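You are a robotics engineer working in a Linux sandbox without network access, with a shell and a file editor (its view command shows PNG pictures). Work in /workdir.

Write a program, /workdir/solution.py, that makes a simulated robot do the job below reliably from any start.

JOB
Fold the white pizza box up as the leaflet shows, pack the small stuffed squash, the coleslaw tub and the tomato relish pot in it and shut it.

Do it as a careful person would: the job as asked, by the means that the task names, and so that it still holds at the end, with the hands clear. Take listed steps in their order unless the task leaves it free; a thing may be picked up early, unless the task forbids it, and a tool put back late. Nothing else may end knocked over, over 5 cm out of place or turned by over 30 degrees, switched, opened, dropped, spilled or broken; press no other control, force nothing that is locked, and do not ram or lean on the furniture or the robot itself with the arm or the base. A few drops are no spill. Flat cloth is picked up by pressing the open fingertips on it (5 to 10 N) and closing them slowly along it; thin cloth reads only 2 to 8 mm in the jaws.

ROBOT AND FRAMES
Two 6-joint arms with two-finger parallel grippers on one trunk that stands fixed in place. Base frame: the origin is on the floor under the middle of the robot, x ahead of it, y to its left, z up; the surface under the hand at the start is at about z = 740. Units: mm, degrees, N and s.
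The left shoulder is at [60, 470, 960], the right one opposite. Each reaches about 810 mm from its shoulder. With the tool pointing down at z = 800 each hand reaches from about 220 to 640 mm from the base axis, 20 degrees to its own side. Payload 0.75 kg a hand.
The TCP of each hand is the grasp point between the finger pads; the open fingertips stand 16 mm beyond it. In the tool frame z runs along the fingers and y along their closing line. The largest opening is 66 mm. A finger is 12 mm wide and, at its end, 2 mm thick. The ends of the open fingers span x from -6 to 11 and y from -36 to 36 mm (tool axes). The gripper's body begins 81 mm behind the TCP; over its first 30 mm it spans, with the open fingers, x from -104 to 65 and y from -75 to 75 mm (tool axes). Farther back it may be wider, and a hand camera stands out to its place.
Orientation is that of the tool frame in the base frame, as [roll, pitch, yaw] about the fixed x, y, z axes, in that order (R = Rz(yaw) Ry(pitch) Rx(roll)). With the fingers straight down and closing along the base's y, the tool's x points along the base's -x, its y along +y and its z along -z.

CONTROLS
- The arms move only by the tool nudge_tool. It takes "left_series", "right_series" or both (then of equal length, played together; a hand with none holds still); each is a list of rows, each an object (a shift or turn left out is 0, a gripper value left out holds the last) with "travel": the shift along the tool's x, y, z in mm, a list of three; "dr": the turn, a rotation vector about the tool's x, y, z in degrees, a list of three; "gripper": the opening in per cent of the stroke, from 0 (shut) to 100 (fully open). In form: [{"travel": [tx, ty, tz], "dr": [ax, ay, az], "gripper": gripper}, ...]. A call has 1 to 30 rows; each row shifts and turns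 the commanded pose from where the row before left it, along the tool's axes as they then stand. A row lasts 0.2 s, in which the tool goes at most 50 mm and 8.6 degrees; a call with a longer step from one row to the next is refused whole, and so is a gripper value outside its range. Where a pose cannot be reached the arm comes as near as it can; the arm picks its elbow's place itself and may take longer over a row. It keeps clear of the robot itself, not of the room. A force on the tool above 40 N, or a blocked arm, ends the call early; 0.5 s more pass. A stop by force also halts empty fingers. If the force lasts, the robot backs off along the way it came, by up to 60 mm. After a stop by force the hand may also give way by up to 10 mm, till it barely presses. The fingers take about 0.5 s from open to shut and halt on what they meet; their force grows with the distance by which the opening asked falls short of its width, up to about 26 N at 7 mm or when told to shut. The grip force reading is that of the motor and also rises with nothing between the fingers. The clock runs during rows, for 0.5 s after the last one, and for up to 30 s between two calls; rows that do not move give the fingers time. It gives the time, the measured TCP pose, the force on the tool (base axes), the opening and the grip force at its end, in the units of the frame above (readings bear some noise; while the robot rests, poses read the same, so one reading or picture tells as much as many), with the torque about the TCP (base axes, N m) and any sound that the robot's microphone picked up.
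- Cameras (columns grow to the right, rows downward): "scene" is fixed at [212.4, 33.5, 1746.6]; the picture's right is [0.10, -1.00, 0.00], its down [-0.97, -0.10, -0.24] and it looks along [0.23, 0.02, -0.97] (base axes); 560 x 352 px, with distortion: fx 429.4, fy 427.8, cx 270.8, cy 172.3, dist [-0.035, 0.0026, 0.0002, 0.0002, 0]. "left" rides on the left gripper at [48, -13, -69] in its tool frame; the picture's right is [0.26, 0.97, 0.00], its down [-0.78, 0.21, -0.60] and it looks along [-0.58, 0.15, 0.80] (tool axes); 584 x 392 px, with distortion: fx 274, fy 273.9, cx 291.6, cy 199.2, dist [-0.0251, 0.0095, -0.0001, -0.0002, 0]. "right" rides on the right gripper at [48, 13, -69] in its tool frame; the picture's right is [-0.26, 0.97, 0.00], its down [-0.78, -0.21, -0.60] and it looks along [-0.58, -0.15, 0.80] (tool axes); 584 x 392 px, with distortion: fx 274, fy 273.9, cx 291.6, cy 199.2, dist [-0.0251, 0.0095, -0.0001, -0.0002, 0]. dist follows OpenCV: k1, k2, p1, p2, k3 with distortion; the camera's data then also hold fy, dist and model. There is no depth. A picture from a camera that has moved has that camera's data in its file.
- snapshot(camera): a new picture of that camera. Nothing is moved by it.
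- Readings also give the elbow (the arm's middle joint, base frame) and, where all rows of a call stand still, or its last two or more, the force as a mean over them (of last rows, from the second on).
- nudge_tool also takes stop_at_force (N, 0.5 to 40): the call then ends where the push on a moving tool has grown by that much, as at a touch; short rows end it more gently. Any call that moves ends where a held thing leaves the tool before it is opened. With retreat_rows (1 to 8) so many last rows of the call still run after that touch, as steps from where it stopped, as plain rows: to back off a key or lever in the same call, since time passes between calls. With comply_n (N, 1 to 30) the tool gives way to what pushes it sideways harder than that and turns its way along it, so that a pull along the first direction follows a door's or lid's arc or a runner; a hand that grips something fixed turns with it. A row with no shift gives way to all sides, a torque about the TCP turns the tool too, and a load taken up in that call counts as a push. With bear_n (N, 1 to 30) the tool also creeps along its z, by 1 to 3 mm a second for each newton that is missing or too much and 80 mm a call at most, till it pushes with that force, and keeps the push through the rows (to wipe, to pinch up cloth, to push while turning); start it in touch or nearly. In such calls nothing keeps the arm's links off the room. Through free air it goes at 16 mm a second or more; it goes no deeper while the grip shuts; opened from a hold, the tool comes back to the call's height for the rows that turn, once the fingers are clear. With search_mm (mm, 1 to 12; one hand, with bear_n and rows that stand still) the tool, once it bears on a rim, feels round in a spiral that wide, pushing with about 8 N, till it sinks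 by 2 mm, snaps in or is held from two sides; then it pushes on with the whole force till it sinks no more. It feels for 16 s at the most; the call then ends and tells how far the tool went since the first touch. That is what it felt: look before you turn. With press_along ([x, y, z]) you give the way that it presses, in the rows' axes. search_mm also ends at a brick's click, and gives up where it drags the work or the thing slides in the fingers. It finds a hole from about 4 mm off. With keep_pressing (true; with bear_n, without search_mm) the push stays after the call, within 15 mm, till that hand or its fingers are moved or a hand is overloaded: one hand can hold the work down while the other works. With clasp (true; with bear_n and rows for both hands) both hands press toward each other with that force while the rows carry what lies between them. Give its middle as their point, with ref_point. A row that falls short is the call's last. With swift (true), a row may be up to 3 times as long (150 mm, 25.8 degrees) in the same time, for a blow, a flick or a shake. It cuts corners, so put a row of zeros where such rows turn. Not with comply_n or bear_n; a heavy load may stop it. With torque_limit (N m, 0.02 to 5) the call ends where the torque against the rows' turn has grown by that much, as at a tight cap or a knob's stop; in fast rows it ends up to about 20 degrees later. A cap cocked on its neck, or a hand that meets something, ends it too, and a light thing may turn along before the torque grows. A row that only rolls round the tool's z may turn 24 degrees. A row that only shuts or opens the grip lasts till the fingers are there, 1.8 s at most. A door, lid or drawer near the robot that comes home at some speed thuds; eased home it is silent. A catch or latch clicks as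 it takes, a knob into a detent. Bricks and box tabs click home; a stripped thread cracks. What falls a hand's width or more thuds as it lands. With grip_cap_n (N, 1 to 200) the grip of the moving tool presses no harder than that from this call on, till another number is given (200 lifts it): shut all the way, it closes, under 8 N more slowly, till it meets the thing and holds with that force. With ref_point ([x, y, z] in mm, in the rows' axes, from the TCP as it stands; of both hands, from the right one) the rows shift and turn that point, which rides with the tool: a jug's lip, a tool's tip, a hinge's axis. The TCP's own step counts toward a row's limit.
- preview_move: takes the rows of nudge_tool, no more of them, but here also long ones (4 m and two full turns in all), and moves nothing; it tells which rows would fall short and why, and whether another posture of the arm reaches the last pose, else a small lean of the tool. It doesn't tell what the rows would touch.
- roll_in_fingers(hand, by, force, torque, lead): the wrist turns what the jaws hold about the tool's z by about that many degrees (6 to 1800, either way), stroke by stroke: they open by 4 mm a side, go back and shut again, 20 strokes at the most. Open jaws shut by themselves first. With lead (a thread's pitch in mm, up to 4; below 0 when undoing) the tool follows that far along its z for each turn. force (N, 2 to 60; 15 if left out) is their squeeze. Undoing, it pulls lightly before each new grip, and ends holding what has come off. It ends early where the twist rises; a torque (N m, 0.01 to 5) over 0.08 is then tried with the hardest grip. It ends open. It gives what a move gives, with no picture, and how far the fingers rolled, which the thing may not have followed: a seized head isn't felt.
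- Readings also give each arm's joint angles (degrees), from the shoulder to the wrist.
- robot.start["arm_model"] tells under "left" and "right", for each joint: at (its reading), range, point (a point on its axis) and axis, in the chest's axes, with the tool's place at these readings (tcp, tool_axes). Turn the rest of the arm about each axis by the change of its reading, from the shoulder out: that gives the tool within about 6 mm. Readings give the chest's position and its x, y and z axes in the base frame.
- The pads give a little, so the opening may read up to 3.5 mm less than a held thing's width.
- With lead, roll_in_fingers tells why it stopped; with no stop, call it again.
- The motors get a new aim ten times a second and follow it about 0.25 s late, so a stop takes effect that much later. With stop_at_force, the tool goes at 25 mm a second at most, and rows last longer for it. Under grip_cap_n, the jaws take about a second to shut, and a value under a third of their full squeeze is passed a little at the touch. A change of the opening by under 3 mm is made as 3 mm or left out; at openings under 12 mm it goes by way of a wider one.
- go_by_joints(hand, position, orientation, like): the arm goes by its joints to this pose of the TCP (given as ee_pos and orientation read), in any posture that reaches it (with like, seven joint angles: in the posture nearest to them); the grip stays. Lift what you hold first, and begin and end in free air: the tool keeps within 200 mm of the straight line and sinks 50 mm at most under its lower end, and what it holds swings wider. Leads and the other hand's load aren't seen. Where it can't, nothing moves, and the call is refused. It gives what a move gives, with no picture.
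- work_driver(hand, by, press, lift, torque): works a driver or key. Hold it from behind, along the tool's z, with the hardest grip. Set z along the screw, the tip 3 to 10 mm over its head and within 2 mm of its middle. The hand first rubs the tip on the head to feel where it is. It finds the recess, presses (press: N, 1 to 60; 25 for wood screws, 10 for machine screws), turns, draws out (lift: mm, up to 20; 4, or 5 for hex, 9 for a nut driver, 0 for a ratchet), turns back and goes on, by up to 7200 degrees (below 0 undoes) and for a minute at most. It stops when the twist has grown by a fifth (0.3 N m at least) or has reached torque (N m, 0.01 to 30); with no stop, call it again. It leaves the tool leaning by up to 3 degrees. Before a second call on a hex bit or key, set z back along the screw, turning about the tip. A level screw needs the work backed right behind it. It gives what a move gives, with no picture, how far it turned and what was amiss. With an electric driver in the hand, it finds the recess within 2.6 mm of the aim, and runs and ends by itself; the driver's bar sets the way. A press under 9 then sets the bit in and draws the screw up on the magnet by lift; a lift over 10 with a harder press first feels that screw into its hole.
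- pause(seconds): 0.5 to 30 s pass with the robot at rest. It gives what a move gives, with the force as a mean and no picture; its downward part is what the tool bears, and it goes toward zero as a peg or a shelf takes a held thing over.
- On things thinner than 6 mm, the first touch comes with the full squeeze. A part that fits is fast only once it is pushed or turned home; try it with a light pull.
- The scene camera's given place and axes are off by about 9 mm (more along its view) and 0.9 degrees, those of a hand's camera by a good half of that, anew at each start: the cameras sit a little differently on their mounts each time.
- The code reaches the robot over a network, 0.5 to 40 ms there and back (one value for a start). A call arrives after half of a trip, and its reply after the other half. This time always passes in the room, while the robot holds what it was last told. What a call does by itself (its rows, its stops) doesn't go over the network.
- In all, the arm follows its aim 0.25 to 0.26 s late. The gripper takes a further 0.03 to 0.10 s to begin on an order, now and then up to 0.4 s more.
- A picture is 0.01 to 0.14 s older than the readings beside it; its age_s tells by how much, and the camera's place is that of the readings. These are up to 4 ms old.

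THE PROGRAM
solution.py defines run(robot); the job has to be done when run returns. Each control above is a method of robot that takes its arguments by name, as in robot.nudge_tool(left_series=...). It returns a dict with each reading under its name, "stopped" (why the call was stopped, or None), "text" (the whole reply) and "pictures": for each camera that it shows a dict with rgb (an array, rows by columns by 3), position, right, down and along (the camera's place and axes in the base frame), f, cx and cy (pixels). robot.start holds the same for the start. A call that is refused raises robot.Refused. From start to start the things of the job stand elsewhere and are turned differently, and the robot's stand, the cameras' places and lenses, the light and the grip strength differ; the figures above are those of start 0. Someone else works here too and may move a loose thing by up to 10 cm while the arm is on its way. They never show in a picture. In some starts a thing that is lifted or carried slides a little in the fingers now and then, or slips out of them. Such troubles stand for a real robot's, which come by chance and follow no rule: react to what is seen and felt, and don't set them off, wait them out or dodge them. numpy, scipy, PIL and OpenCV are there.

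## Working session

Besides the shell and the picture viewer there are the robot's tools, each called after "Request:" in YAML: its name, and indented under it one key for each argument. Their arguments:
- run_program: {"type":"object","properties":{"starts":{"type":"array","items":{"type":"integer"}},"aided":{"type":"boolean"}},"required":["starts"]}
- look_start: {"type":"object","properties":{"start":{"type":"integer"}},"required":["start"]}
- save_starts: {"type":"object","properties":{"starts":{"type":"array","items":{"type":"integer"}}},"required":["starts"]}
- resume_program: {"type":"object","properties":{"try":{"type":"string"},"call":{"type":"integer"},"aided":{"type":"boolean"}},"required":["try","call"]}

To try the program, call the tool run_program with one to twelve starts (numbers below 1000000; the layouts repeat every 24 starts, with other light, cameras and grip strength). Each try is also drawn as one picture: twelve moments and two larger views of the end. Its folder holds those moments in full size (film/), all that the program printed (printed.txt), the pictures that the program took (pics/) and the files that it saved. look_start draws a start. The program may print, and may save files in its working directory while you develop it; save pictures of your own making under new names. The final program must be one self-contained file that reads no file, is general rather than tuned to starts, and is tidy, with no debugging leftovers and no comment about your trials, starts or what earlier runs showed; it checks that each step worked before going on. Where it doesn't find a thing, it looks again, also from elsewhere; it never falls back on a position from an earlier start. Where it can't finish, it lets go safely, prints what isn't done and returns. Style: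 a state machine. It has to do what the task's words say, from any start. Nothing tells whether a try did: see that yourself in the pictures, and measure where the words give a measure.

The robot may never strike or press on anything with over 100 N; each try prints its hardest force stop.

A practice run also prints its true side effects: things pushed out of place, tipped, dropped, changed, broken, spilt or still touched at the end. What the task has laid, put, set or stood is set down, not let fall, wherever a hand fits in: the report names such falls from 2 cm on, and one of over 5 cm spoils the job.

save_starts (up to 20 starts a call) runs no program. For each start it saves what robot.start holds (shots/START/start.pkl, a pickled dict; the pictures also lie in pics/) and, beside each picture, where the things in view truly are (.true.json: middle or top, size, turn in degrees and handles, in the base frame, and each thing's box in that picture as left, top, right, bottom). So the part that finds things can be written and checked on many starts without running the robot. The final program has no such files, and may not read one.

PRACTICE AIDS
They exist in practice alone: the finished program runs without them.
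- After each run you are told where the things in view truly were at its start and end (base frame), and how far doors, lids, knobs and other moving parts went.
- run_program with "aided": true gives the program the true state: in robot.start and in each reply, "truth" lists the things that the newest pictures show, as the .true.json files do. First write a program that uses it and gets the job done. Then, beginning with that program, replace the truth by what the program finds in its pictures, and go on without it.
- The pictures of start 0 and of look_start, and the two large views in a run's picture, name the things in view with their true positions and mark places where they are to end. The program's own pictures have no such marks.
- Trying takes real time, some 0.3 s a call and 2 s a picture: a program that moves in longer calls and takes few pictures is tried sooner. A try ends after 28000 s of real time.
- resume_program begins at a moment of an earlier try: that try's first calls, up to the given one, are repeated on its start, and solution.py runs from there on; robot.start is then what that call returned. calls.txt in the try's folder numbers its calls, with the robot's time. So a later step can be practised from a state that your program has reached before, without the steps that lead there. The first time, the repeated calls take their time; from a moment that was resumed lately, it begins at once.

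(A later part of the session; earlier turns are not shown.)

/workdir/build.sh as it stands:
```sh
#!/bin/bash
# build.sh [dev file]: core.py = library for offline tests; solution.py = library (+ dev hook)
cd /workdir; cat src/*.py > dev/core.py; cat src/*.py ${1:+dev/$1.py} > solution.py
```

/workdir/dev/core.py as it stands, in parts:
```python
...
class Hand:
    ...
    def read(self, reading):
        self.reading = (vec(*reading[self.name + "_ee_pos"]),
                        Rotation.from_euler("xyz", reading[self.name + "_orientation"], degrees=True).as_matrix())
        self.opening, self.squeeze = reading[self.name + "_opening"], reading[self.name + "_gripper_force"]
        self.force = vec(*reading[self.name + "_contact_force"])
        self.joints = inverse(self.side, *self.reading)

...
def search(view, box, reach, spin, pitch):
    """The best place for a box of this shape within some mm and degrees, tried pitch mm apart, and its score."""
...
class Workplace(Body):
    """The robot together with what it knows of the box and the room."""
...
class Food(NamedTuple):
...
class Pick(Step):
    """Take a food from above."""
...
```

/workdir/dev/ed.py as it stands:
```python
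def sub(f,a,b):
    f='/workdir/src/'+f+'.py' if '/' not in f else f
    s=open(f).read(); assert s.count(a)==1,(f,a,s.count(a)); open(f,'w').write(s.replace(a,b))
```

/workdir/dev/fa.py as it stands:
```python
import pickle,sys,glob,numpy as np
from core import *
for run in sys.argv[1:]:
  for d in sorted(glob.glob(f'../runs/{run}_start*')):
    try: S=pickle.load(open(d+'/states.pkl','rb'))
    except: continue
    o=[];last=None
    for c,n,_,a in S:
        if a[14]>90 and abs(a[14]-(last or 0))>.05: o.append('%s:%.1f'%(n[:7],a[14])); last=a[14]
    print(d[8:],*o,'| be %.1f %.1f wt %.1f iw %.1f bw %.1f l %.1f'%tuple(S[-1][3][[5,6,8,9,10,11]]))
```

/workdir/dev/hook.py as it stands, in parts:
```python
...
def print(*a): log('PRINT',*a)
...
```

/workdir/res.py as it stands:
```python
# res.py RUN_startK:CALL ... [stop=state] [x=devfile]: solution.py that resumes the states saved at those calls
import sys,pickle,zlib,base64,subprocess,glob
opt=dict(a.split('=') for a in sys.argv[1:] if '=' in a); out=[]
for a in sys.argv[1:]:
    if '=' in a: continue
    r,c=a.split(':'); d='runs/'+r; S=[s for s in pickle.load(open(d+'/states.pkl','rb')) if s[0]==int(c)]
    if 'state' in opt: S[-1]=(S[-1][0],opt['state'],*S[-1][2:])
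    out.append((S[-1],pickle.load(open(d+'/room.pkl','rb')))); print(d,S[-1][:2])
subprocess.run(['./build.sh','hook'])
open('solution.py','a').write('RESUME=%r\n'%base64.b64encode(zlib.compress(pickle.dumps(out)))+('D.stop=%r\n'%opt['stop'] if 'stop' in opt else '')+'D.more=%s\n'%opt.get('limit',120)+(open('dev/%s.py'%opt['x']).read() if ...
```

Request:
resume_program:
  try: "runs/120_start149"
  call: 534
  aided: true

```text
start 149: the program ran to its end; ended at 886 s after 12 calls; force stops 0; side effects: none; picture: runs/121_start149/film.png
truly, at the start (base frame, mm): white pizza box middle [357.0, -168.0, 741.0], turned -178.0 degrees; small stuffed squash middle [456.0, 114.0, 768.0], turned -104.0 degrees; white pizza box inside top [357.0, -170.0, 743.0], turned -178.0 degrees; coleslaw tub middle [340.0, 142.0, 769.0], turned -104.0 degrees; tomato relish pot middle [265.0, 160.0, 765.0], turned -104.0 degrees; cherry cheese board middle [384.0, 131.0, 745.0], turned -104.0 degrees; white pizza box inner wall middle [351.0, -2.0, 741.0], turned to -0.0 degrees (shut 90.0, open 0.0); white pizza box front wall middle [353.0, -57.0, 741.0], turned to -0.0 degrees (shut 90.0, open 0.0); white pizza box wall top middle [352.0, -29.0, 741.0], turned to -0.0 degrees (shut 90.0, open 0.0); white pizza box right side middle [231.0, -173.0, 741.0], turned to 0.0 degrees (shut 90.0, open 0.0); white pizza box right front ear middle [227.0, -61.0, 741.0], turned to -0.0 degrees (shut 90.0, open 0.0); white pizza box left front ear middle [479.0, -51.0, 741.0], turned to -0.0 degrees (shut 90.0, open 0.0); white pizza box left side middle [483.0, -164.0, 741.0], turned to 0.0 degrees (shut 90.0, open 0.0); white pizza box back wall middle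 [361.0, -280.0, 741.0], turned to -0.0 degrees (shut 90.0, open 0.0); white pizza box right back ear middle [235.0, -284.0, 741.0], turned to 0.0 degrees (shut 90.0, open 0.0); white pizza box left back ear middle [487.0, -274.0, 741.0], turned to 0.0 degrees (shut 90.0, open 0.0)
truly, at the end (base frame, mm): white pizza box middle [331.0, -122.0, 741.0], turned -179.0 degrees; small stuffed squash middle [288.0, -132.0, 761.0], turned 180.0 degrees; tomato relish pot middle [372.0, -165.0, 758.0], turned 136.0 degrees; white pizza box right side middle [229.0, -125.0, 766.0], turned to 88.8 degrees (shut 90.0, open 0.0); white pizza box wall top middle [329.0, -39.0, 791.0], turned to 84.0 degrees (shut 90.0, open 0.0); white pizza box right back ear middle [258.0, -204.0, 767.0], turned to 96.1 degrees (shut 90.0, open 0.0); white pizza box front wall middle [329.0, -36.0, 766.0], turned to 89.4 degrees (shut 90.0, open 0.0); white pizza box right lid wing middle [222.0, -245.0, 864.0], turned to 42.0 degrees (shut 90.0, open 0.0); white pizza box lid middle [334.0, -255.0, 859.0], turned to 32.4 degrees (shut 90.0, open 0.0); white pizza box back wall middle [333.0, -225.0, 760.0], turned to 48.1 degrees (shut 90.0, open 0.0); white pizza box lid flap middle [334.0, -248.0, 938.0], turned to 100.9 degrees (shut 90.0, open 0.0); white pizza box left back ear middle [407.0, -201.0, 766.0], turned to 96.2 degrees (shut 90.0, open 0.0); white pizza box left side middle [433.0, -120.0, 766.0], turned to 89.2 degrees (shut 90.0, open 0.0); white pizza box left lid wing middle [445.0, -241.0, 864.0], turned to 41.7 degrees (shut 90.0, open 0.0); cherry cheese board middle [384.0, 131.0, 745.0], turned -104.0 degrees; checked napkin middle [503.0, -804.0, 760.0], its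 own corners [[595.0, -762.0, 741.0], [556.0, -854.0, 741.0], [517.0, -921.0, 756.0], [404.0, -683.0, 741.0]], 30% lying open
truly, parts that move: white pizza box inner wall turns from 90 (shut) to 0 (open) degrees: -0 at the start, -0.1 to 105 on the way, 95.2 at the end; white pizza box front wall turns from 90 (shut) to 0 (open) degrees: -0 at the start, -0.2 to 90.5 on the way, 89.4 at the end; white pizza box wall top turns from 90 (shut) to 0 (open) degrees: -0 at the start, -0 to 140 on the way, 84 at the end; white pizza box right side turns from 90 (shut) to 0 (open) degrees: 0 at the start, 0 to 145.6 on the way, 88.8 at the end; white pizza box right front ear turns from 90 (shut) to 0 (open) degrees: -0 at the start, -21.6 to 126.3 on the way, 89.6 at the end; white pizza box left front ear turns from 90 (shut) to 0 (open) degrees: -0 at the start, -28.6 to 121.9 on the way, 89.6 at the end; white pizza box left side turns from 90 (shut) to 0 (open) degrees: 0 at the start, 0 to 148.4 on the way, 89.2 at the end; white pizza box back wall turns from 90 (shut) to 0 (open) degrees: -0 at the start, -1.6 to 88 on the way, 48.1 at the end
```

```bash
cd /workdir; cut -c1-200 runs/121_start149/out.txt | head -30; grep -il "dent" runs/*/*.txt | head
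```

```text
== pack call 534 t 0 cpu 1 angles ns=89 fs=89 nfe=89 ffe=89 nbe=96 fbe=96 fw=88 wt=82 iw=96 bw=50 l=31 nw=38 fwg=39 fl=102
 STEP Pack {'pick': Grip(side=-1, heading=np.float64(339.0), tilt=21, roll=0), 'place': Grip(side=-1, heading=-90, tilt=21, roll=0)} margin 38 at [333.3 -127.0] 1 cpu 0.0
   535 travel:454<aim l e [-1.0 0.3 2.0] tip [90.5 247.8 86.9] F [1.9 -1.3 0.9] op 66.0/0 ns=89 fs=89 nfe=90 ffe=90 nbe=96 fbe=96 fw=89 wt=84 iw=95 bw=48 l=32 nw=42 fwg=42 fl=101 box 331,-122 1
  SPOT 1 left squash 0.90 [456.3 109.2 752.0] 166 level 750.0 err [0.3 -4.8] 0
   537 home_in:432<take l e [-0.1 -0.5 4.9] tip [119.1 231.0 63.8] F [-3.4 2.7 0.5] op 66.0/0 box 331,-122 1
   538 home_in:436<take l e [0.3 -1.0 0.2] tip [119.4 230.6 59.1] F [-3.3 2.5 1.0] op 66.0/0 box 331,-122 1
   539 take:2323<carry_out l e [-0.7 -0.8 0.0] tip [130.8 227.6 25.3] F [-3.2 2.2 2.1] op 66.0/0 box 331,-122 1
   540 take:2324<carry_out l e [3.1 -2.3 1.2] tip [134.7 225.8 26.4] F [-0.1 0.3 2.7] op 55.4/10 box 331,-122 1
   541 carry:2330<carry_out l e [-2.1 0.7 -3.4] tip [60.5 131.8 76.7] F [-3.4 3.2 -0.6] op 55.4/10 squash 385,17,818 t1 B[56.4 138.0] box 331,-122 1
  LOOK 2 scene 62 0.76 blur 2.5 moved [0.6 -0.4] -0.0 err [2.8 -5.4] -0.3 rise 2.3 [-0.2 -0.2] nw 42(42)~2.9 fwg 40(42)~2.9 0.4s
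   543 carry:2330<carry_out l e [-0.2 1.4 -4.4] tip [-42.0 -12.6 27.6] F [-1.1 2.3 0.0] op 55.2/9 squash 287,-130,767 t3 B[-44.1 -7.2] box 331,-122 1
   544 carry:2330<set_down l e [1.1 -1.5 4.0] tip [-40.6 -15.7 23.1] F [-0.5 1.0 2.9] op 55.3/10 squash 288,-132,762 t2 B[-43.2 -9.2] box 331,-122 1
   545 set_down:2337<carry_out l e [0.5 0.1 -1.0] tip [-41.4 -14.0 18.1] F [-0.9 0.3 1.2] op 66.0/0 squash 288,-132,761 t0 B[-43.2 -9.2] box 331,-122 1
   546 carry_out:2414<pack l e [1.0 0.5 -6.9] tip [-40.8 -2.7 101.2] F [4.3 -8.6 -1.1] op 66.0/0 box 331,-122 1
== pack call 546 t 886 cpu 2 angles ns=89 fs=89 nfe=89 ffe=89 nbe=96 fbe=96 fw=88 wt=82 iw=96 bw=50 l=31 nw=38 fwg=39 fl=102
Traceback (most recent call last):
  File "solution.py", line 2663, in run
    job.work=w; job.run(name)
                ~~~~~~~^^^^^^
  File "solution.py", line 2434, in run
    state = getattr(self, state)()
  File "solution.py", line 2637, in g
    return f(s)
  File "solution.py", line 2509, in pack
    work.check_packing()
    ~~~~~~~~~~~~~~~~~~^^
  File "solution.py", line 1272, in check_packing
    view = self.scene_view(self.overview())
                           ~~~~~~~~~~~~~^^
  File "solution.py", line 1197, in overview
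```

```bash
cd /workdir; cut -c1-200 runs/121_start149/out.txt | tail -14; grep -n "def overview" -A22 src/f_work.py; grep -n "def check_packing" -A22 src/f_work.py
```

```text
  File "solution.py", line 2637, in g
    return f(s)
  File "solution.py", line 2509, in pack
    work.check_packing()
    ~~~~~~~~~~~~~~~~~~^^
  File "solution.py", line 1272, in check_packing
    view = self.scene_view(self.overview())
                           ~~~~~~~~~~~~~^^
  File "solution.py", line 1197, in overview
    self.park(self.hands.values(), self.ceiling(), vec(*self.robot.start["pictures"]["scene"]["position"]), sights)
                                                        ~~~~~~~~~~~~~~~~~~~~~~~~~~~~^^^^^^^^^
KeyError: 'scene'

END call 546 t 886 cpu 2 ns=89 fs=89 nfe=90 ffe=90 nbe=96 fbe=96 fw=89 wt=84 iw=95 bw=48 l=32 nw=42 fwg=42 fl=101
141:    def overview(self, sights=TABLE_SPOTS):
142-        """A picture by the fixed camera, with both arms out of its way to these points."""
143-        self.park(self.hands.values(), self.ceiling(), vec(*self.robot.start["pictures"]["scene"]["position"]), sights)
144-        picture = self.picture("scene")
145-        self.park(self.hands.values(), self.ceiling())
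146-        return picture
147-
148-    def see_from_above(self):
149-        """Look for the box with the fixed camera."""
150-        picture = self.overview(Places.of(self.box).at(outline_of(self.box))[0])
151-        return self.fit(self.scene_view(picture), FROM_ABOVE), picture
152-
153-    def moved_meanwhile(self):
154-        """Glance at the box from above, with the hands where they are; tells whether it is somewhere else now."""
155-        fit = self.fit(self.scene_view(self.picture("scene")), FROM_ABOVE)
156-        moved = fit and fit.share > .7 and (norm(fit.box.centre - self.box.centre) > 12 or abs(fit.box.yaw - self.box.yaw) > 6)
157-        if moved:
158-            self.box = self.box._replace(centre=fit.box.centre, yaw=fit.box.yaw)
159-        return moved
160-
161-    def viewpoints(self, hand, top=0):
162-        """Waypoints from which a hand sees the box from different sides, with its wrist in different postures."""
163-        target = self.box.at(0, -30, 0)
216:    def check_packing(self):
217-        """From above, a food that shows better elsewhere than in its place is not packed after all."""
218-        view = self.scene_view(self.overview())
219-        for food, packed in list(self.packed.items()):
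220-            item, in_place = self.seek(view, food), self.seek(view, food, self.box.at(*packed.foot), 24)
221-            if not self.box.holds(item.foot) and item.score > in_place.score + .15 and self.note(view, item):
222-                del self.packed[food]
223-
224-    def find_food(self, foods):
225-        """Look for these foods from above, then with the hands' cameras across the table."""
226-        view = self.scene_view(self.overview())
227-        for food in foods:
228-            self.note(view, self.seek(view, food))
229-        for side, heading, far in ((-1, -50, 370), (-1, -25, 370), (-1, -40, 270), (-1, -65, 450), (1, 55, 400), (1, 25, 370)):
230-            if all(food in self.items for food in foods):
231-                return
232-            hand, ahead = self.hands[side], vec(cosd(heading), sind(heading), 0)
233-            self.park([self.hands[-side]], self.ceiling())
234-            self.travel(hand, Way(SHOULDER[side] + far * ahead + Z * 30, lean(heading, -10)), 250)
235-            view = self.hand_view(hand, self.picture(hand.name))
236-            for food in foods:
237-                if food not in self.items:
238-                    self.note(view, self.seek(view, food, SHOULDER[side] + (far + 110) * ahead, 260))
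```

```bash
cd /workdir; cat > dev/sl.py <<'E'
import glob,re,numpy as np
rest={'squash':768.6,'tub':769,'pot':765}
for f in sorted(glob.glob('../runs/1[0-2][0-9]_*/out.txt')):
    L=open(f).read().split('\n'); cur=None; out=[]
    for l in L:
        m=re.search(r'(take|carry):\d+<(carry_out|set_down) ([lr]) e .*? tip \[(\S+) (\S+) (\S+)\].* op (\S+)/(\d+)(.*)',l)
        if not m: continue
        k,_,h,x,y,z,op,g,rest_=m.groups()
        if k=='take':
            if int(g)>0: cur=[float(z),float(op),int(g),[]]; out.append(cur)
            continue
        t=re.search(r'(squash|tub|pot) (\S+),(\S+),(\S+) t(\d+) B\[(\S+) (\S+)\]',rest_)
        if t and cur: cur[3].append((t[1],round(float(t[4])-float(z)-742.8),int(t[5]),round(np.hypot(float(t[6])-float(x),float(t[7])-float(y))),float(op)))
    for z,op,g,c in out:
        if c and (c[0][0]=='squash'):
            d=[a[1] for a in c]
            print(f[8:-8],c[0][0],'tipz',z,'op',op,g,' '.join('%d/t%d/d%d'%a[1:4] for a in c), 'SLIP' if c[-1][4]<45 else '')
E
cd dev; python3 sl.py | cut -c1-110
```

```text
101_start11 squash tipz 26.3 op 55.4 5 -1/t0/d3 0/t0/d4 
101_start11 squash tipz 24.1 op 55.4 7 1/t1/d7 2/t0/d8 2/t0/d7 
101_start13 squash tipz 23.2 op 55.5 7 2/t1/d6 2/t1/d6 2/t1/d6 
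101_start14 squash tipz 24.8 op 55.5 3 1/t0/d8 1/t0/d7 1/t0/d8 
101_start2 squash tipz 21.8 op 55.8 6 3/t0/d7 2/t1/d4 2/t1/d5 
101_start20 squash tipz 24.7 op 55.4 7 0/t1/d5 -5/t2/d3 -4/t2/d4 
101_start22 squash tipz 26.5 op 55.4 6 -2/t1/d5 -6/t2/d2 -4/t2/d2 
101_start23 squash tipz 24.7 op 55.8 4 1/t0/d5 1/t1/d5 0/t0/d5 
101_start27 squash tipz 20.1 op 53.0 6 6/t1/d5 7/t1/d8 7/t1/d8 
101_start4 squash tipz 24.0 op 55.7 5 1/t1/d4 -1/t3/d1 0/t0/d1 
101_start5 squash tipz 26.5 op 55.7 6 -2/t1/d9 -2/t1/d5 -1/t0/d6 
101_start50 squash tipz 25.0 op 55.4 8 0/t1/d5 -1/t1/d6 -1/t1/d6 
101_start8 squash tipz 24.6 op 54.8 5 2/t1/d2 0/t2/d3 1/t1/d3 
105_start75 squash tipz 21.6 op 53.4 4 6/t1/d14 7/t1/d12 6/t1/d12 
105_start76 squash tipz 24.4 op 55.2 7 0/t0/d7 0/t1/d7 0/t1/d7 
105_start79 squash tipz 22.7 op 55.3 7 3/t1/d9 4/t0/d11 3/t1/d11 
105_start80 squash tipz 23.8 op 53.5 7 2/t0/d6 2/t1/d6 3/t0/d7 
105_start81 squash tipz 27.4 op 55.5 7 -2/t1/d3 -2/t1/d2 -2/t1/d1 
105_start84 squash tipz 26.1 op 55.7 4 -2/t1/d1 -1/t1/d3 -2/t0/d3 
105_start85 squash tipz 25.2 op 55.4 6 0/t0/d3 0/t1/d1 1/t0/d0 
105_start89 squash tipz 23.9 op 55.9 5 1/t0/d13 2/t1/d13 2/t0/d13 
105_start90 squash tipz 24.6 op 53.6 6 2/t2/d7 2/t1/d8 
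105_start90 squash tipz 26.3 op 55.6 6 0/t1/d4 1/t1/d2 1/t0/d2 
105_start92 squash tipz 26.1 op 55.6 5 -2/t1/d2 -4/t1/d1 -3/t0/d2 
105_start95 squash tipz 25.2 op 55.3 4 0/t1/d6 -1/t0/d3 0/t0/d2 
106_start89 squash tipz 24.7 op 55.5 6 1/t0/d12 1/t0/d13 1/t0/d13 
107_start94 squash tipz 26.5 op 55.5 7 -1/t2/d5 -2/t2/d4 -2/t1/d4 
108_start100 squash tipz 25.8 op 55.6 6 0/t1/d2 -1/t1/d3 -1/t1/d3 
108_start102 squash tipz 26.6 op 55.6 5 0/t1/d2 -1/t1/d1 0/t1/d2 
108_start104 squash tipz 25.5 op 55.8 4 1/t1/d1 0/t1/d3 0/t1/d3 
108_start105 squash tipz 28.0 op 55.5 7 -3/t1/d2 -3/t1/d4 -2/t1/d4 
108_start109 squash tipz 25.7 op 55.4 6 -1/t1/d2 0/t1/d2 0/t0/d1 
108_start111 squash tipz 22.5 op 53.2 7 3/t1/d11 6/t1/d11 5/t1/d11 
108_start113 squash tipz 23.8 op 54.7 6 2/t0/d5 2/t0/d5 1/t0/d6 
108_start116 squash tipz 24.2 op 55.4 4 0/t1/d5 -1/t1/d4 -1/t1/d4 
108_start118 squash tipz 24.8 op 55.4 8 0/t2/d3 0/t1/d3 0/t1/d4 
108_start119 squash tipz 25.8 op 55.2 6 -1/t4/d3 -1/t3/d2 -1/t4/d1 
108_start97 squash tipz 27.5 op 55.4 7 -1/t0/d8 -2/t1/d8 
108_start97 squash tipz 25.5 op 54.6 7 0/t1/d6 1/t2/d1 2/t1/d2 
108_start99 squash tipz 25.0 op 54.3 6 -47/t63/d92 SLIP
108_start99 squash tipz 21.9 op 47.6 8 9/t61/d3 10/t62/d5 11/t62/d5 
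110_start99 squash tipz 25.8 op 55.7 5 1/t0/d4 2/t0/d4 2/t1/d3 
112_start120 squash tipz 26.2 op 55.3 8 -1/t2/d3 -1/t2/d4 0/t2/d3 
112_start121 squash tipz 27.2 op 55.4 4 0/t0/d8 0/t1/d8 
112_start121 squash tipz 25.3 op 55.7 5 1/t1/d4 2/t1/d2 2/t0/d3 
112_start122 squash tipz 21.8 op 55.4 4 4/t1/d8 0/t4/d6 0/t4/d6 
112_start123 squash tipz 26.7 op 54.7 6 -1/t1/d8 1/t1/d6 1/t1/d6 
112_start124 squash tipz 26.2 op 55.5 5 -50/t63/d89 SLIP
112_start124 squash tipz 25.7 op 55.8 4 -1/t1/d0 -1/t1/d3 -1/t0/d2 
112_start125 squash tipz 26.6 op 55.5 7 -2/t1/d5 -2/t1/d4 -1/t0/d4 
112_start126 squash tipz 25.2 op 54.9 7 1/t1/d5 2/t4/d4 2/t4/d4 
112_start128 squash tipz 24.3 op 55.7 7 1/t0/d3 2/t1/d2 2/t0/d2 
112_start129 squash tipz 25.8 op 55.4 6 0/t0/d1 -1/t1/d1 -1/t0/d1 
112_start130 squash tipz 25.9 op 55.5 7 -1/t1/d7 -2/t3/d8 -2/t3/d8 
112_start131 squash tipz 26.8 op 55.5 6 -1/t0/d2 -2/t0/d3 
112_start131 squash tipz 23.0 op 54.2 6 2/t1/d8 3/t0/d9 3/t0/d9 
113_start127 squash tipz 23.8 op 55.2 4 1/t0/d11 2/t1/d15 2/t0/d15 
113_start132 squash tipz 25.5 op 55.4 4 -1/t2/d4 -1/t1/d3 -1/t1/d3 
113_start133 squash tipz 25.5 op 55.5 7 -1/t1/d1 -1/t1/d1 0/t0/d0 
113_start134 squash tipz 24.4 op 55.0 4 -53/t0/d46 SLIP
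113_start134 squash tipz 23.5 op 55.8 5 3/t0/d0 3/t1/d1 3/t1/d1 
113_start135 squash tipz 22.0 op 53.5 5 4/t0/d2 5/t1/d6 6/t0/d6 
113_start136 squash tipz 25.2 op 54.7 6 2/t1/d4 2/t1/d2 1/t1/d2 
113_start137 squash tipz 23.5 op 54.5 6 2/t1/d9 3/t1/d7 3/t0/d7 
113_start138 squash tipz 26.1 op 54.0 7 -1/t1/d4 0/t1/d4 
113_start138 squash tipz 26.3 op 55.5 5 -1/t0/d1 1/t1/d2 1/t1/d2 
113_start139 squash tipz 26.0 op 55.7 4 0/t1/d4 -1/t1/d2 -1/t0/d2 
113_start140 squash tipz 22.7 op 55.5 6 2/t1/d5 1/t2/d3 0/t1/d3 
113_start141 squash tipz 24.9 op 55.6 6 0/t0/d6 1/t1/d6 1/t0/d6 
113_start142 squash tipz 26.4 op 55.4 6 -2/t1/d6 -3/t2/d6 -2/t2/d7 
120_start143 squash tipz 25.6 op 55.5 4 0/t1/d5 -1/t1/d3 -1/t0/d2 
120_start144 squash tipz 25.1 op 55.4 7 1/t1/d5 0/t1/d4 0/t1/d4 
120_start145 squash tipz 21.1 op 53.6 7 5/t0/d10 6/t0/d10 
120_start145 squash tipz 25.1 op 54.2 6 1/t0/d6 2/t0/d1 2/t0/d1 
120_start146 squash tipz 21.4 op 55.4 5 3/t1/d9 2/t1/d7 1/t1/d8 
120_start147 squash tipz 21.5 op 53.6 5 5/t1/d8 5/t1/d10 6/t1/d10 
120_start148 squash tipz 24.4 op 55.7 6 0/t1/d3 0/t1/d1 0/t1/d2 
120_start149 squash tipz 26.2 op 55.7 5 -1/t1/d5 -50/t0/d19 SLIP
120_start149 squash tipz 17.8 op 54.9 7 1/t0/d8 1/t0/d8 1/t0/d7 
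120_start150 squash tipz 26.9 op 55.8 6 -1/t1/d4 -2/t2/d3 -1/t0/d3 
120_start151 squash tipz 23.8 op 55.1 4 2/t0/d5 2/t1/d6 2/t1/d5 
120_start152 squash tipz 24.2 op 55.6 7 2/t1/d3 0/t1/d3 1/t1/d3 
120_start153 squash tipz 26.2 op 55.7 4 0/t1/d1 -1/t1/d4 0/t0/d4 
120_start154 squash tipz 25.1 op 55.6 5 0/t1/d4 0/t1/d5 0/t0/d5 
121_start149 squash tipz 26.4 op 55.4 10 -2/t1/d7 -3/t3/d6 -4/t2/d7 
```

```bash
cd /workdir; cat > dev/x_sq.py <<'E'
Pick.SQUEEZE = 100
Workplace.check_packing = lambda s: None
E
python3 res.py 120_start149:534 stop=tuck_lid x=x_sq
```

```text
runs/120_start149 (534, 'pack')
```

Request:
resume_program:
  try: "runs/120_start149"
  call: 534
  aided: true

```text
start 149: the program ran to its end; ended at 886 s after 12 calls; force stops 0; side effects: none; picture: runs/122_start149/film.png
truly, at the start (base frame, mm): white pizza box middle [357.0, -168.0, 741.0], turned -178.0 degrees; small stuffed squash middle [456.0, 114.0, 768.0], turned -104.0 degrees; white pizza box inside top [357.0, -170.0, 743.0], turned -178.0 degrees; coleslaw tub middle [340.0, 142.0, 769.0], turned -104.0 degrees; tomato relish pot middle [265.0, 160.0, 765.0], turned -104.0 degrees; cherry cheese board middle [384.0, 131.0, 745.0], turned -104.0 degrees; white pizza box inner wall middle [351.0, -2.0, 741.0], turned to -0.0 degrees (shut 90.0, open 0.0); white pizza box front wall middle [353.0, -57.0, 741.0], turned to -0.0 degrees (shut 90.0, open 0.0); white pizza box wall top middle [352.0, -29.0, 741.0], turned to -0.0 degrees (shut 90.0, open 0.0); white pizza box right side middle [231.0, -173.0, 741.0], turned to 0.0 degrees (shut 90.0, open 0.0); white pizza box right front ear middle [227.0, -61.0, 741.0], turned to -0.0 degrees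 (shut 90.0, open 0.0); white pizza box left front ear middle [479.0, -51.0, 741.0], turned to -0.0 degrees (shut 90.0, open 0.0); white pizza box left side middle [483.0, -164.0, 741.0], turned to 0.0 degrees (shut 90.0, open 0.0); white pizza box back wall middle [361.0, -280.0, 741.0], turned to -0.0 degrees (shut 90.0, open 0.0); white pizza box right back ear middle [235.0, -284.0, 741.0], turned to 0.0 degrees (shut 90.0, open 0.0); white pizza box left back ear middle [487.0, -274.0, 741.0], turned to 0.0 degrees (shut 90.0, open 0.0)
truly, at the end (base frame, mm): white pizza box middle [331.0, -122.0, 741.0], turned -179.0 degrees; small stuffed squash middle [288.0, -134.0, 761.0], turned -178.0 degrees; tomato relish pot middle [372.0, -165.0, 758.0], turned 136.0 degrees; white pizza box right side middle [229.0, -125.0, 766.0], turned to 88.8 degrees (shut 90.0, open 0.0); white pizza box wall top middle [329.0, -39.0, 791.0], turned to 84.0 degrees (shut 90.0, open 0.0); white pizza box right back ear middle [258.0, -204.0, 767.0], turned to 96.1 degrees (shut 90.0, open 0.0); white pizza box front wall middle [329.0, -36.0, 766.0], turned to 89.4 degrees (shut 90.0, open 0.0); white pizza box right lid wing middle [222.0, -245.0, 864.0], turned to 42.0 degrees (shut 90.0, open 0.0); white pizza box lid middle [334.0, -255.0, 859.0], turned to 32.4 degrees (shut 90.0, open 0.0); white pizza box back wall middle [333.0, -225.0, 760.0], turned to 48.1 degrees (shut 90.0, open 0.0); white pizza box lid flap middle [334.0, -248.0, 938.0], turned to 100.9 degrees (shut 90.0, open 0.0); white pizza box left side middle [433.0, -120.0, 766.0], turned to 89.2 degrees (shut 90.0, open 0.0); white pizza box left back ear middle [407.0, -201.0, 766.0], turned to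 96.2 degrees (shut 90.0, open 0.0); white pizza box left lid wing middle [445.0, -241.0, 864.0], turned to 41.7 degrees (shut 90.0, open 0.0); cherry cheese board middle [384.0, 132.0, 745.0], turned -104.0 degrees; checked napkin middle [503.0, -804.0, 760.0], its own corners [[595.0, -762.0, 741.0], [556.0, -854.0, 741.0], [517.0, -921.0, 756.0], [404.0, -683.0, 741.0]], 30% lying open
truly, parts that move: white pizza box inner wall turns from 90 (shut) to 0 (open) degrees: -0 at the start, -0 to 95.2 on the way, 95.2 at the end; white pizza box front wall turns from 90 (shut) to 0 (open) degrees: -0 at the start, -0 to 89.4 on the way, 89.4 at the end; white pizza box wall top turns from 90 (shut) to 0 (open) degrees: -0 at the start, -0 to 84 on the way, 84 at the end; white pizza box right side turns from 90 (shut) to 0 (open) degrees: 0 at the start, 0 to 88.8 on the way, 88.8 at the end; white pizza box right front ear turns from 90 (shut) to 0 (open) degrees: -0 at the start, -0 to -0 on the way, -0 at the end; white pizza box left front ear turns from 90 (shut) to 0 (open) degrees: -0 at the start, -0 to -0 on the way, -0 at the end; white pizza box left side turns from 90 (shut) to 0 (open) degrees: 0 at the start, 0 to 89.2 on the way, 89.2 at the end; white pizza box back wall turns from 90 (shut) to 0 (open) degrees: -0 at the start, -0 to 48.1 on the way, 48.1 at the end
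```

```bash
cd /workdir; grep "take:\|carry:" runs/122_start149/out.txt | cut -c1-200
```

```text
   539 take:2323<carry_out l e [0.7 1.2 0.0] tip [132.3 229.1 25.3] F [-3.1 2.2 2.1] op 66.0/0 box 331,-122 1
   540 take:2324<carry_out l e [1.9 -0.8 0.3] tip [133.6 226.9 25.6] F [-3.8 3.6 1.4] op 54.9/33 squash 458,113,769 t1 B[131.1 232.7] box 331,-122 1
   541 carry:2330<carry_out l e [-0.8 1.0 -2.5] tip [61.8 131.8 77.5] F [-3.3 3.8 -0.9] op 54.8/33 squash 388,16,820 t1 B[59.4 137.0] box 331,-122 1
   543 carry:2330<carry_out l e [-0.1 0.1 -2.7] tip [-42.0 -13.9 29.3] F [0.6 -1.5 -0.3] op 54.8/33 squash 287,-133,771 t1 B[-44.2 -10.2] box 331,-122 1
   544 carry:2330<set_down l e [0.2 -0.6 1.3] tip [-41.6 -14.7 20.4] F [-0.4 -0.6 2.7] op 54.8/32 squash 287,-134,762 t1 B[-44.2 -11.2] box 331,-122 1
```

```bash
cd /workdir/dev; cat > _f.py <<'E'
from ed import sub
sub('i_pack','''    likely: float  # the least score of a sighting
''','''    likely: float  # the least score of a sighting
    squeeze: float  # in N: the thin pots are held under their lids, the squash by its firm rind
''')
sub('i_pack','''FOODS = [Food("relish pot", 42, 42, 30, ((42, -42), (42, 34)), .73), Food("coleslaw tub", 56, 56, 38, ((42, -36), (42, 24)), .73),
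         Food("squash", 55, 123, 37, ((-44, -7),), .62)]''','''FOODS = [Food("relish pot", 42, 42, 30, ((42, -42), (42, 34)), .73, 7),
         Food("coleslaw tub", 56, 56, 38, ((42, -36), (42, 24)), .73, 7),
         Food("squash", 55, 123, 37, ((-44, -7),), .62, 12)]''')
sub('i_pack','''    CARRY, SQUEEZE = 62, 5.5
''','''    CARRY = 62
''')
sub('i_pack','''grip_cap_n=self.SQUEEZE + 1.5 * (not food.oblong))''','''grip_cap_n=food.squeeze)''')
E
python3 _f.py; grep -n "SQUEEZE" ../src/*.py hook.py; cd ..; python3 sum.py 120 154 145 | cut -c1-1500; grep -n -B3 -A3 "STOP.*force\|STOP.* N" runs/120_start154/out.txt | cut -c1-220 | head -40
```

```text
145  SURVEY|0  SIDES|18 >D406,-194,11 fs 18|40 fs 38|54 fs 73|70 fs 88|86 >S492,-162,-32 ns 16|110 ns 37|125 ns 74|140 ns 87|155  EARS|155 Orb S40|164 Orb S40|173 Orb S40|182 Orb|192 Orb|202 >S433,-250,39 Orb|221  ROLL|221 wt 16 16|239 wt 24|253 wt 24 40|266 wt 40 76 76 76|285  FRONT|285 fw 16|300 fw 28|315  FRONT|315 fw Sh nfe=74[est 55] 48  FRONT|334 >S423,-163,26 nfe=74[est 55] ? nfe=73[est 55] Loc nfe=73[est 55] Sh Sh <click, click>  EARS|376 Sec|386 Sec|395  FLAPS|395 fl 19|413 fl 47|430 fl 73|445 fl 100|460 >S542,-91,-23 fwg 21|485 fwg 48|500 nw 20[est 15]|516 nw 54|531  LID|531 >S422,-90,-14 Rai|583  PACK|583 re:.00(2,-5) co:.00(1,-5) sq:.80(-2,-10) >S406,-29,6 Pac re:.25(1,-6)|609 Pac co:.25(3,-6)|621 sq:.86(-1,-8)|631 Pac sq:.98(0,-7)|643  LID|645 >S424,-133,-56 Cla 31 31 81|684  LID|684 Pre 91  HANDS|692 "PRINT The box is folded, packed and shut" 
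  END call 693 t 1100 cpu 57 ns=91 fs=91 nfe=90 ffe=90 nbe=96 fbe=96 fw=90 wt=84 iw=96 bw=90 l=91 nw=88 fwg=88 fl=100
154  SURVEY|0  SIDES|18 ns 16|33 ns 35|49 ns 69|64 ns 85|80 >S361,-162,4 fs 15|105 fs 34|119 fs 72|135 fs 86|151  EARS|151 Orb|160 Orb|170 >S423,-140,-15 Orb|188 Orb|198  ROLL|198 >S375,-202,5 wt 15 15|223 wt 26|237 wt 26 42|251 wt 42 78 78|270  FRONT|270 fw 16|285 fw 29|299  FRONT|299 fw ? 49  FRONT|320 Loc  FRONT|334  FRONT|334 fw S56 "the right hand met something"|338 fw ERR(-6.2,13.1,-0.8) 40[est 52] ERR(-4.4,12.8,-0.9) 40[est 52] 50  FRONT|359 Loc Sh Sh <click, click>  EARS|390 Sec|400 Sec|410  FLAPS|410 fl 21|426 fl 67|441 fl 100|455 >S428,-62,-26 fwg 21|478 fwg 48|493 >S444,-18,-6 nw 20|519 nw 53|534  LID|534 >S387,-69,-8 Rai bw=86[est 48]|586  PACK|586 re:.00(2,4) co:.00(2,3) sq:.71(-6,4) Pac re:.17(2,8)|601 Pac co:.25(4,4)|615 Pac sq:.99(-1,2)|628  LID|630 >S355,-134,-66 Cla 32 32 81|669  LID|669 Pre 91  HANDS|677 "PRINT The box is folded, packed and shut" 
  END call 678 t 1135 cpu 64 ns=91 fs=91 nfe=90 ffe=90 nbe=98 fbe=98 fw=89 wt=85 iw=94 bw=90 l=91 nw=88 fwg=88 fl=100
370- STEP WallStroke {'crease': 'fw', 'finger': 1, 'middle': array([15.0, 86.6, 2.8])} margin 50 at [387.7 -206.0] 3 cpu 0.0
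371-   335 travel:454<approach r e [0.7 -1.2 0.1] tip [13.5 78.5 98.2] F [-3.8 -3.2 0.6] op 66.0/0 box 391,-212 4
372-  LOOK 73 right 39 0.88 blur 1.9 moved [0.4 0.7] 0.2 err [-2.4 6.9] -0.4 rise -0.6 [-0.0 -0.0] nfe 80(83)~6.0 ffe 80(84)~6.0 wt 84(80)~2.3 iw 7(13)~2.6 0.3s
373:  STOP stopped in row 4 (right hand): the force on the tool passed its limit at 56 N (the readings are from after the
374-   337 home_in:432<land r e [0.0 0.0 0.0] tip [14.8 79.0 53.8] F [-3.0 -3.9 0.0] op 66.0/0 nfe=82 ffe=82 fw=40 wt=82 box 395,-205 4
375-PRINT set front: the right hand met something
376-   338 let_go:471<run r e [-0.4 -0.6 -6.3] tip [14.3 110.5 148.4] F [-0.1 -0.6 -1.6] op 66.0/0 wt=80 box 395,-205 4
```

```bash
cd /workdir/dev; python3 fa.py 120 | cut -c1-200 | tail -30
```

```text
120_start143 bend_fl:100.5 bend_fl:100.3 bend_fl:100.2 raise_l:101.0 tuck_li:100.3 clear_h:100.2 | be 96.5 95.0 wt 94.6 iw 84.6 bw 90.6 l 92.0
120_start144 bend_fl:100.4 bend_fl:100.3 raise_l:101.0 tuck_li:100.3 clear_h:100.2 | be 98.0 94.3 wt 84.4 iw 94.7 bw 89.1 l 91.7
120_start145 bend_fl:100.4 bend_fl:100.3 raise_l:100.9 tuck_li:100.3 clear_h:100.2 | be 95.5 96.1 wt 83.5 iw 95.6 bw 90.3 l 90.8
120_start146 bend_fl:100.5 bend_fl:100.4 bend_fl:100.3 raise_l:101.0 pack:100.9 tuck_li:100.3 clear_h:100.2 | be 90.0 90.0 wt 85.4 iw 93.7 bw 89.3 l 91.3
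120_start147 bend_fl:100.4 raise_l:101.0 pack:100.9 tuck_li:100.3 clear_h:100.2 | be 98.1 96.3 wt 87.7 iw 91.5 bw 90.0 l 90.9
120_start148 bend_fl:100.6 bend_fl:100.5 bend_fl:100.4 raise_l:101.1 pack:101.0 tuck_li:100.4 clear_h:100.3 | be 93.8 95.9 wt 83.2 iw 95.9 bw 88.0 l 93.1
120_start149 bend_fl:100.4 bend_fl:100.3 raise_l:100.9 tuck_li:100.3 clear_h:100.2 | be 95.9 96.0 wt 85.8 iw 93.3 bw 90.4 l 91.2
120_start150 bend_fl:100.6 bend_fl:100.5 bend_fl:100.4 raise_l:101.0 tuck_li:100.4 clear_h:100.3 | be 90.0 90.0 wt 86.1 iw 93.0 bw 88.8 l 92.4
120_start151 bend_fl:100.4 raise_l:100.9 tuck_li:100.3 clear_h:100.2 | be 95.5 95.1 wt 89.1 iw 90.1 bw 88.8 l 93.7
120_start152 bend_fl:100.4 bend_fl:100.3 raise_l:100.9 tuck_li:100.3 clear_h:100.2 | be 98.0 95.1 wt 91.3 iw 87.8 bw 89.9 l 91.6
120_start153 bend_fl:100.5 bend_fl:100.4 bend_fl:100.3 raise_l:101.1 pack:101.0 tuck_li:100.4 clear_h:100.3 | be 96.2 93.9 wt 86.6 iw 92.5 bw 90.1 l 91.8
120_start154 bend_fl:100.4 bend_fl:100.3 raise_l:100.9 tuck_li:100.3 clear_h:100.2 | be 97.6 98.1 wt 84.7 iw 94.4 bw 89.8 l 90.9
```

```bash
cd /workdir; sed -n 348,392p runs/120_start154/out.txt | cut -c1-230; grep -n "class WallStroke" -B2 -A45 src/g_fold.py
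```

```text
   316 bend:1677<carry_out r e [-2.8 -0.3 0.6] tip [12.8 73.5 3.3] F [0.2 2.2 21.8] op 22.4/13 nfe=90 ffe=90 fw=85 box 384,-207 5
   318 straighten:1657<carry_out r e [-3.2 -6.6 -0.6] tip [12.7 72.1 2.9] F [-4.6 -4.7 21.9] op 66.0/1 nfe=78 ffe=78 fw=50 wt=63 iw=-1 box 384,-211 5
   319 withdraw:1380<carry_out r e [-0.5 -2.0 -2.3] tip [10.9 67.6 119.7] F [0.1 -0.6 -2.7] op 65.5/0 box 387,-205 4
  LOOK 70 right 85 0.92 blur 1.3 moved [0.9 -2.0] -0.3 err [-2.6 5.3] -0.1 rise 0.5 [-0.1 0.1] ns 78(79)~5.0 fs 78(79)~0.6 nfe 71(78)~5.0 ffe 78(78)~0.9 fw 50(49)~0.6 wt 63(63)~2.8 iw -1(-1)~3.3 0.6s
== lock_front call 320 t 496 cpu 28 angles ns=78 fs=78 nfe=71 ffe=78 nbe=69 fbe=67 fw=50 wt=63
 STEP Lock {'x': -10, 'finger': 1} margin 38 at [384.0 -199.9] 4 cpu 0.0
   321 travel:454<approach r e [-1.3 0.8 -1.3] tip [-13.5 127.9 114.2] F [-3.2 -5.4 1.1] op 65.5/0 box 387,-205 4
  LOOK 71 right 59 0.85 blur 1.9 moved [1.7 0.8] 0.2 err [-1.0 6.1] 0.1 rise -0.9 [-0.1 -0.2] ns 78(79)~1.3 nfe 71(78)~5.0 iw -2(-1)~2.5 0.4s
   323 home_in:432<push_up r e [2.1 -1.0 -0.2] tip [-9.1 124.7 71.3] F [1.1 1.5 1.3] op 47.6/0 box 387,-205 4
   324 push_up:1809<carry_out r e [-0.0 -1.3 0.5] tip [-10.1 69.8 58.5] F [3.2 6.1 1.0] op 47.6/0 ns=81 fs=81 nfe=107 ffe=106 fw=74 wt=90 iw=2 box 389,-228 5
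   325 push_up:1812<carry_out r e [0.5 -3.3 0.7] tip [-11.9 65.1 53.4] F [2.9 4.6 1.1] op 36.7/2 ns=86 fs=86 nfe=115 ffe=115 fw=82 box 391,-243 4
   326 push_up:1813<carry_out r e [0.3 -7.1 -3.6] tip [-12.1 58.9 48.9] F [4.8 6.3 5.9] op 37.2/3 ns=91 fs=91 nfe=123 ffe=122 fw=89 wt=91 box 391,-244 4
   327 roll_over:1830<carry_out r e [-0.1 -1.1 6.1] tip [-12.3 58.9 48.0] F [0.8 3.0 19.0] op 36.4/1 box 391,-244 4
   328 free_ears:1841<carry_out r e [-3.7 0.6 -0.3] tip [-11.5 61.1 48.7] F [2.7 4.7 7.1] op 33.0/4 fs=89 ffe=92 box 388,-251 5
   329 free_ears:1847<carry_out r e [-3.3 -8.5 -6.5] tip [-12.1 59.3 42.7] F [1.9 1.4 3.8] op 36.9/0 nfe=92 ffe=89 fw=86 wt=95 iw=14 box 389,-258 5
   330 free_ears:1848<carry_out r e [-3.3 -7.0 -1.1] tip [-12.4 58.4 47.9] F [-8.3 -5.5 20.8] op 27.3/0 nfe=90 wt=98 iw=7 bw=-2 box 389,-255 5 z747 t4
   331 free_ears:1852<carry_out r e [-1.6 -7.0 -0.4] tip [-11.6 81.7 48.5] F [-5.1 5.5 25.2] op 28.3/1 bw=0 box 390,-261 4
   332 free_ears:1852<carry_out r e [1.9 -33.9 -18.6] tip [-9.9 57.1 30.2] F [1.5 0.8 6.2] op 21.1/0 fw=88 iw=30 box 392,-270 4
   333 withdraw:1380<give_up r e [3.8 -1.7 0.1] tip [-11.1 20.7 115.3] F [0.1 0.1 -2.8] op 66.0/0 ns=85 fs=85 nfe=83 ffe=84 nbe=69 fw=51 wt=80 iw=13 box 391,-212 4
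  LOOK 72 right 84 0.94 blur 1.4 moved [1.6 78.8] -0.6 err [-2.8 6.2] -0.5 rise 0.2 [0.1 -0.1] ns 85(85)~1.4 fs 85(85)~0.5 nfe 80(83)~6.0 ffe 80(84)~6.0 fw 53(51)~1.0 wt 84(80)~3.2 iw 7(13)~3.7 2.3s
== raise_front call 334 t 524 cpu 30 angles ns=85 fs=85 nfe=80 ffe=80 nbe=69 fbe=67 fw=53 wt=84 iw=7
== set_front call 334 t 524 cpu 30 angles ns=85 fs=85 nfe=80 ffe=80 nbe=69 fbe=67 fw=53 wt=84 iw=7
 STEP WallStroke {'crease': 'fw', 'finger': 1, 'middle': array([15.0, 86.6, 2.8])} margin 50 at [387.7 -206.0] 3 cpu 0.0
   335 travel:454<approach r e [0.7 -1.2 0.1] tip [13.5 78.5 98.2] F [-3.8 -3.2 0.6] op 66.0/0 box 391,-212 4
  LOOK 73 right 39 0.88 blur 1.9 moved [0.4 0.7] 0.2 err [-2.4 6.9] -0.4 rise -0.6 [-0.0 -0.0] nfe 80(83)~6.0 ffe 80(84)~6.0 wt 84(80)~2.3 iw 7(13)~2.6 0.3s
  STOP stopped in row 4 (right hand): the force on the tool passed its limit at 56 N (the readings are from after the
   337 home_in:432<land r e [0.0 0.0 0.0] tip [14.8 79.0 53.8] F [-3.0 -3.9 0.0] op 66.0/0 nfe=82 ffe=82 fw=40 wt=82 box 395,-205 4
PRINT set front: the right hand met something
   338 let_go:471<run r e [-0.4 -0.6 -6.3] tip [14.3 110.5 148.4] F [-0.1 -0.6 -1.6] op 66.0/0 wt=80 box 395,-205 4
== set_front call 338 t 532 cpu 31 angles ns=85 fs=86 nfe=80 ffe=80 nbe=69 fbe=67 fw=53 wt=84 iw=7
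 STEP WallStroke {'crease': 'fw', 'finger': 1, 'middle': array([-10.0, 86.6, 2.8])} margin 43 at [388.1 -205.3] 4 cpu 0.0
   339 travel:454<approach r e [0.8 1.1 -1.7] tip [-15.4 74.6 96.3] F [-0.6 0.0 1.1] op 66.0/0 box 395,-205 4
  LOOK 74 right 35 0.62 blur 2.0 moved [0.6 13.0] -0.4 err [-6.2 13.1] -0.8 rise -1.5 [0.2 0.2] nfe 80(80)~6.0 ffe 80(81)~6.0 fw 52(40)~1.5 iw 5(12)~2.1 0.9s
   341 home_in:432<land r e [2.1 0.5 -0.8] tip [-13.4 78.7 8.2] F [3.7 2.7 -1.2] op 66.0/0 box 395,-205 4
   342 home_in:436<land r e [-2.8 -1.2 -4.3] tip [-18.2 77.1 4.9] F [4.0 4.5 -2.2] op 66.0/0 box 395,-205 4
   343 home_in:436<land r e [-0.7 0.6 -0.1] tip [-16.1 79.0 8.7] F [-0.3 0.4 -3.1] op 66.0/0 box 395,-205 4
   344 touch:1395<land r e [-3.2 -2.3 -2.7] tip [-18.7 76.1 0.3] F [4.0 5.4 13.9] op 65.8/0 box 395,-205 4
  LOOK 75 right 21 0.89 blur 5.3 moved [1.8 -0.3] -0.1 err [-4.4 12.8] -0.9 rise -0.1 [0.2 0.1] nfe 80(80)~6.0 ffe 80(81)~6.0 fw 52(40)~1.7 iw 5(12)~2.1 0.2s
   346 load:1604<land r e [-5.3 -0.3 -0.6] tip [-18.7 76.2 2.3] F [2.4 7.6 27.8] op 65.3/0 box 395,-205 4
   347 bend:1622<bend r e [-5.6 -4.0 -0.3] tip [-18.0 75.4 2.7] F [4.0 5.1 16.9] op 45.2/0 ns=83 fs=84 fw=50 box 394,-205 4
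   348 bend:1626<bend r e [-5.6 -5.6 -0.9] tip [-18.1 75.0 2.6] F [-1.1 1.7 23.6] op 36.9/1 ns=81 fs=82 nfe=85 ffe=85 fw=68 wt=73 iw=12 box 394,-205 4
   349 bend:1629<bend r e [-5.6 -5.5 -1.2] tip [-18.1 75.2 2.9] F [-0.2 1.2 21.2] op 32.0/2 nfe=88 ffe=87 fw=79 wt=63 box 394,-205 4
   350 bend:1629<bend r e [-5.7 -2.1 -0.3] tip [-18.2 75.6 2.8] F [2.4 3.9 21.4] op 36.1/0 nfe=90 fw=81 box 394,-206 4
   352 bend:1677<carry_out r e [-5.1 -2.3 0.3] tip [-17.8 75.2 3.5] F [-2.5 -1.7 22.8] op 47.3/0 nfe=86 fw=76 wt=65 box 394,-206 4
   353 bend:1677<carry_out r e [-4.9 -1.5 0.3] tip [-17.7 75.3 3.0] F [-1.4 2.0 24.8] op 38.7/0 box 394,-206 4
181-
182-
183:class WallStroke(Stroke):
184-    """The front wall is raised by its top corner. Once it is upright, the inner finger eases the roll back open a little."""
185-    STEEPEST, ASIDE = 45, 12
186-
187-    def best_inset(self, box):
188-        """As near to the wall as the inner wall's edge allows."""
189-        overhang = -cosd(np.cumsum(box.angles[[FRONT, TOP, INNER]])) @ (WALL, 7, WALL)
190-        return min(super().best_inset(box), max(21, overhang + 10))
191-
192-    def bend(self, work, rest, level):
193-        reached, hand = super().bend(work, rest, level), work.right
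194-        extra = np.clip((work.box.angles[[TOP, INNER]].sum() - 77) / 2, 0, 3.5)
195-        for side in SIDES.values():
196-            work.box = work.box.bent(side, min(work.box.angles[side], 78), 5)  # the ears ride up on the wall
197-        if reached > 76:
198-            ways = work.placed([self.way(tilt, self.span(reached + 2 * (tilt < 20), tilt) - extra * (tilt < 10), self.PRESS)
199-                                for tilt in (40, 33, 26, 19, 12, 6, 3)])
200-            if work.bear(hand, ways[:4], each=2, grip_cap_n=10) and work.bear(hand, ways[4:], each=2, grip_cap_n=14):
201-                work.wait(8)
202-            work.box = work.box.bent(TOP, 64, 5)
203-        return reached
204-
205-
206-class Orbit(Step):
207-    """One fingertip holds the floor down near a corner while the other goes round it and pushes the ear in, low down.
208-
209-    Places are given from the corner: along the flat ear, inward, and with a lean that keeps the finger off the ear's top.
210-    """
211-    ANCHOR, PRESS, HOLD, REST, LEAST = (-30, 25), 23, 3, 66, 54
212-    PATH = [(12, -26, 6), (29, -4, 14), (30, 4, 14), (29, 12, 14), (25.5, 20, 12), (20, 26.5, 9), (12.5, 32, 6),
213-            (4, 35, 3), (-5.5, 36, 0), (-16, 33.5, 0)]
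214-    BACK = [(-5.5, 36, 0), (4, 36, 0), (22, 25, 0)]
215-
216-    def __init__(self, corner, finger):
217-        self.corner, self.finger = corner, finger
218-        self.keys = {1: [self.way(self.PATH[0], up=75)] + [self.way(place) for place in self.PATH[:2] + self.PATH[3::3]]}
219-        self.spots = [self.keys[1][1].point]
220-
221-    @classmethod
222-    def options(cls, corner):
223-        return [cls(corner, finger) for finger in (1, -1)]
224-
225-    def way(self, place, press=0, up=0):
226-        (sx, sy), (along, inward, leaning) = self.corner, place
227-        anchor = vec(sx * (SIDE_X - self.ANCHOR[1]), sy * (EAR_Y + self.ANCHOR[0]), CARD)
228-        span = vec(-sx * (inward - self.ANCHOR[1]), sy * (along - self.ANCHOR[0]), 0)
```

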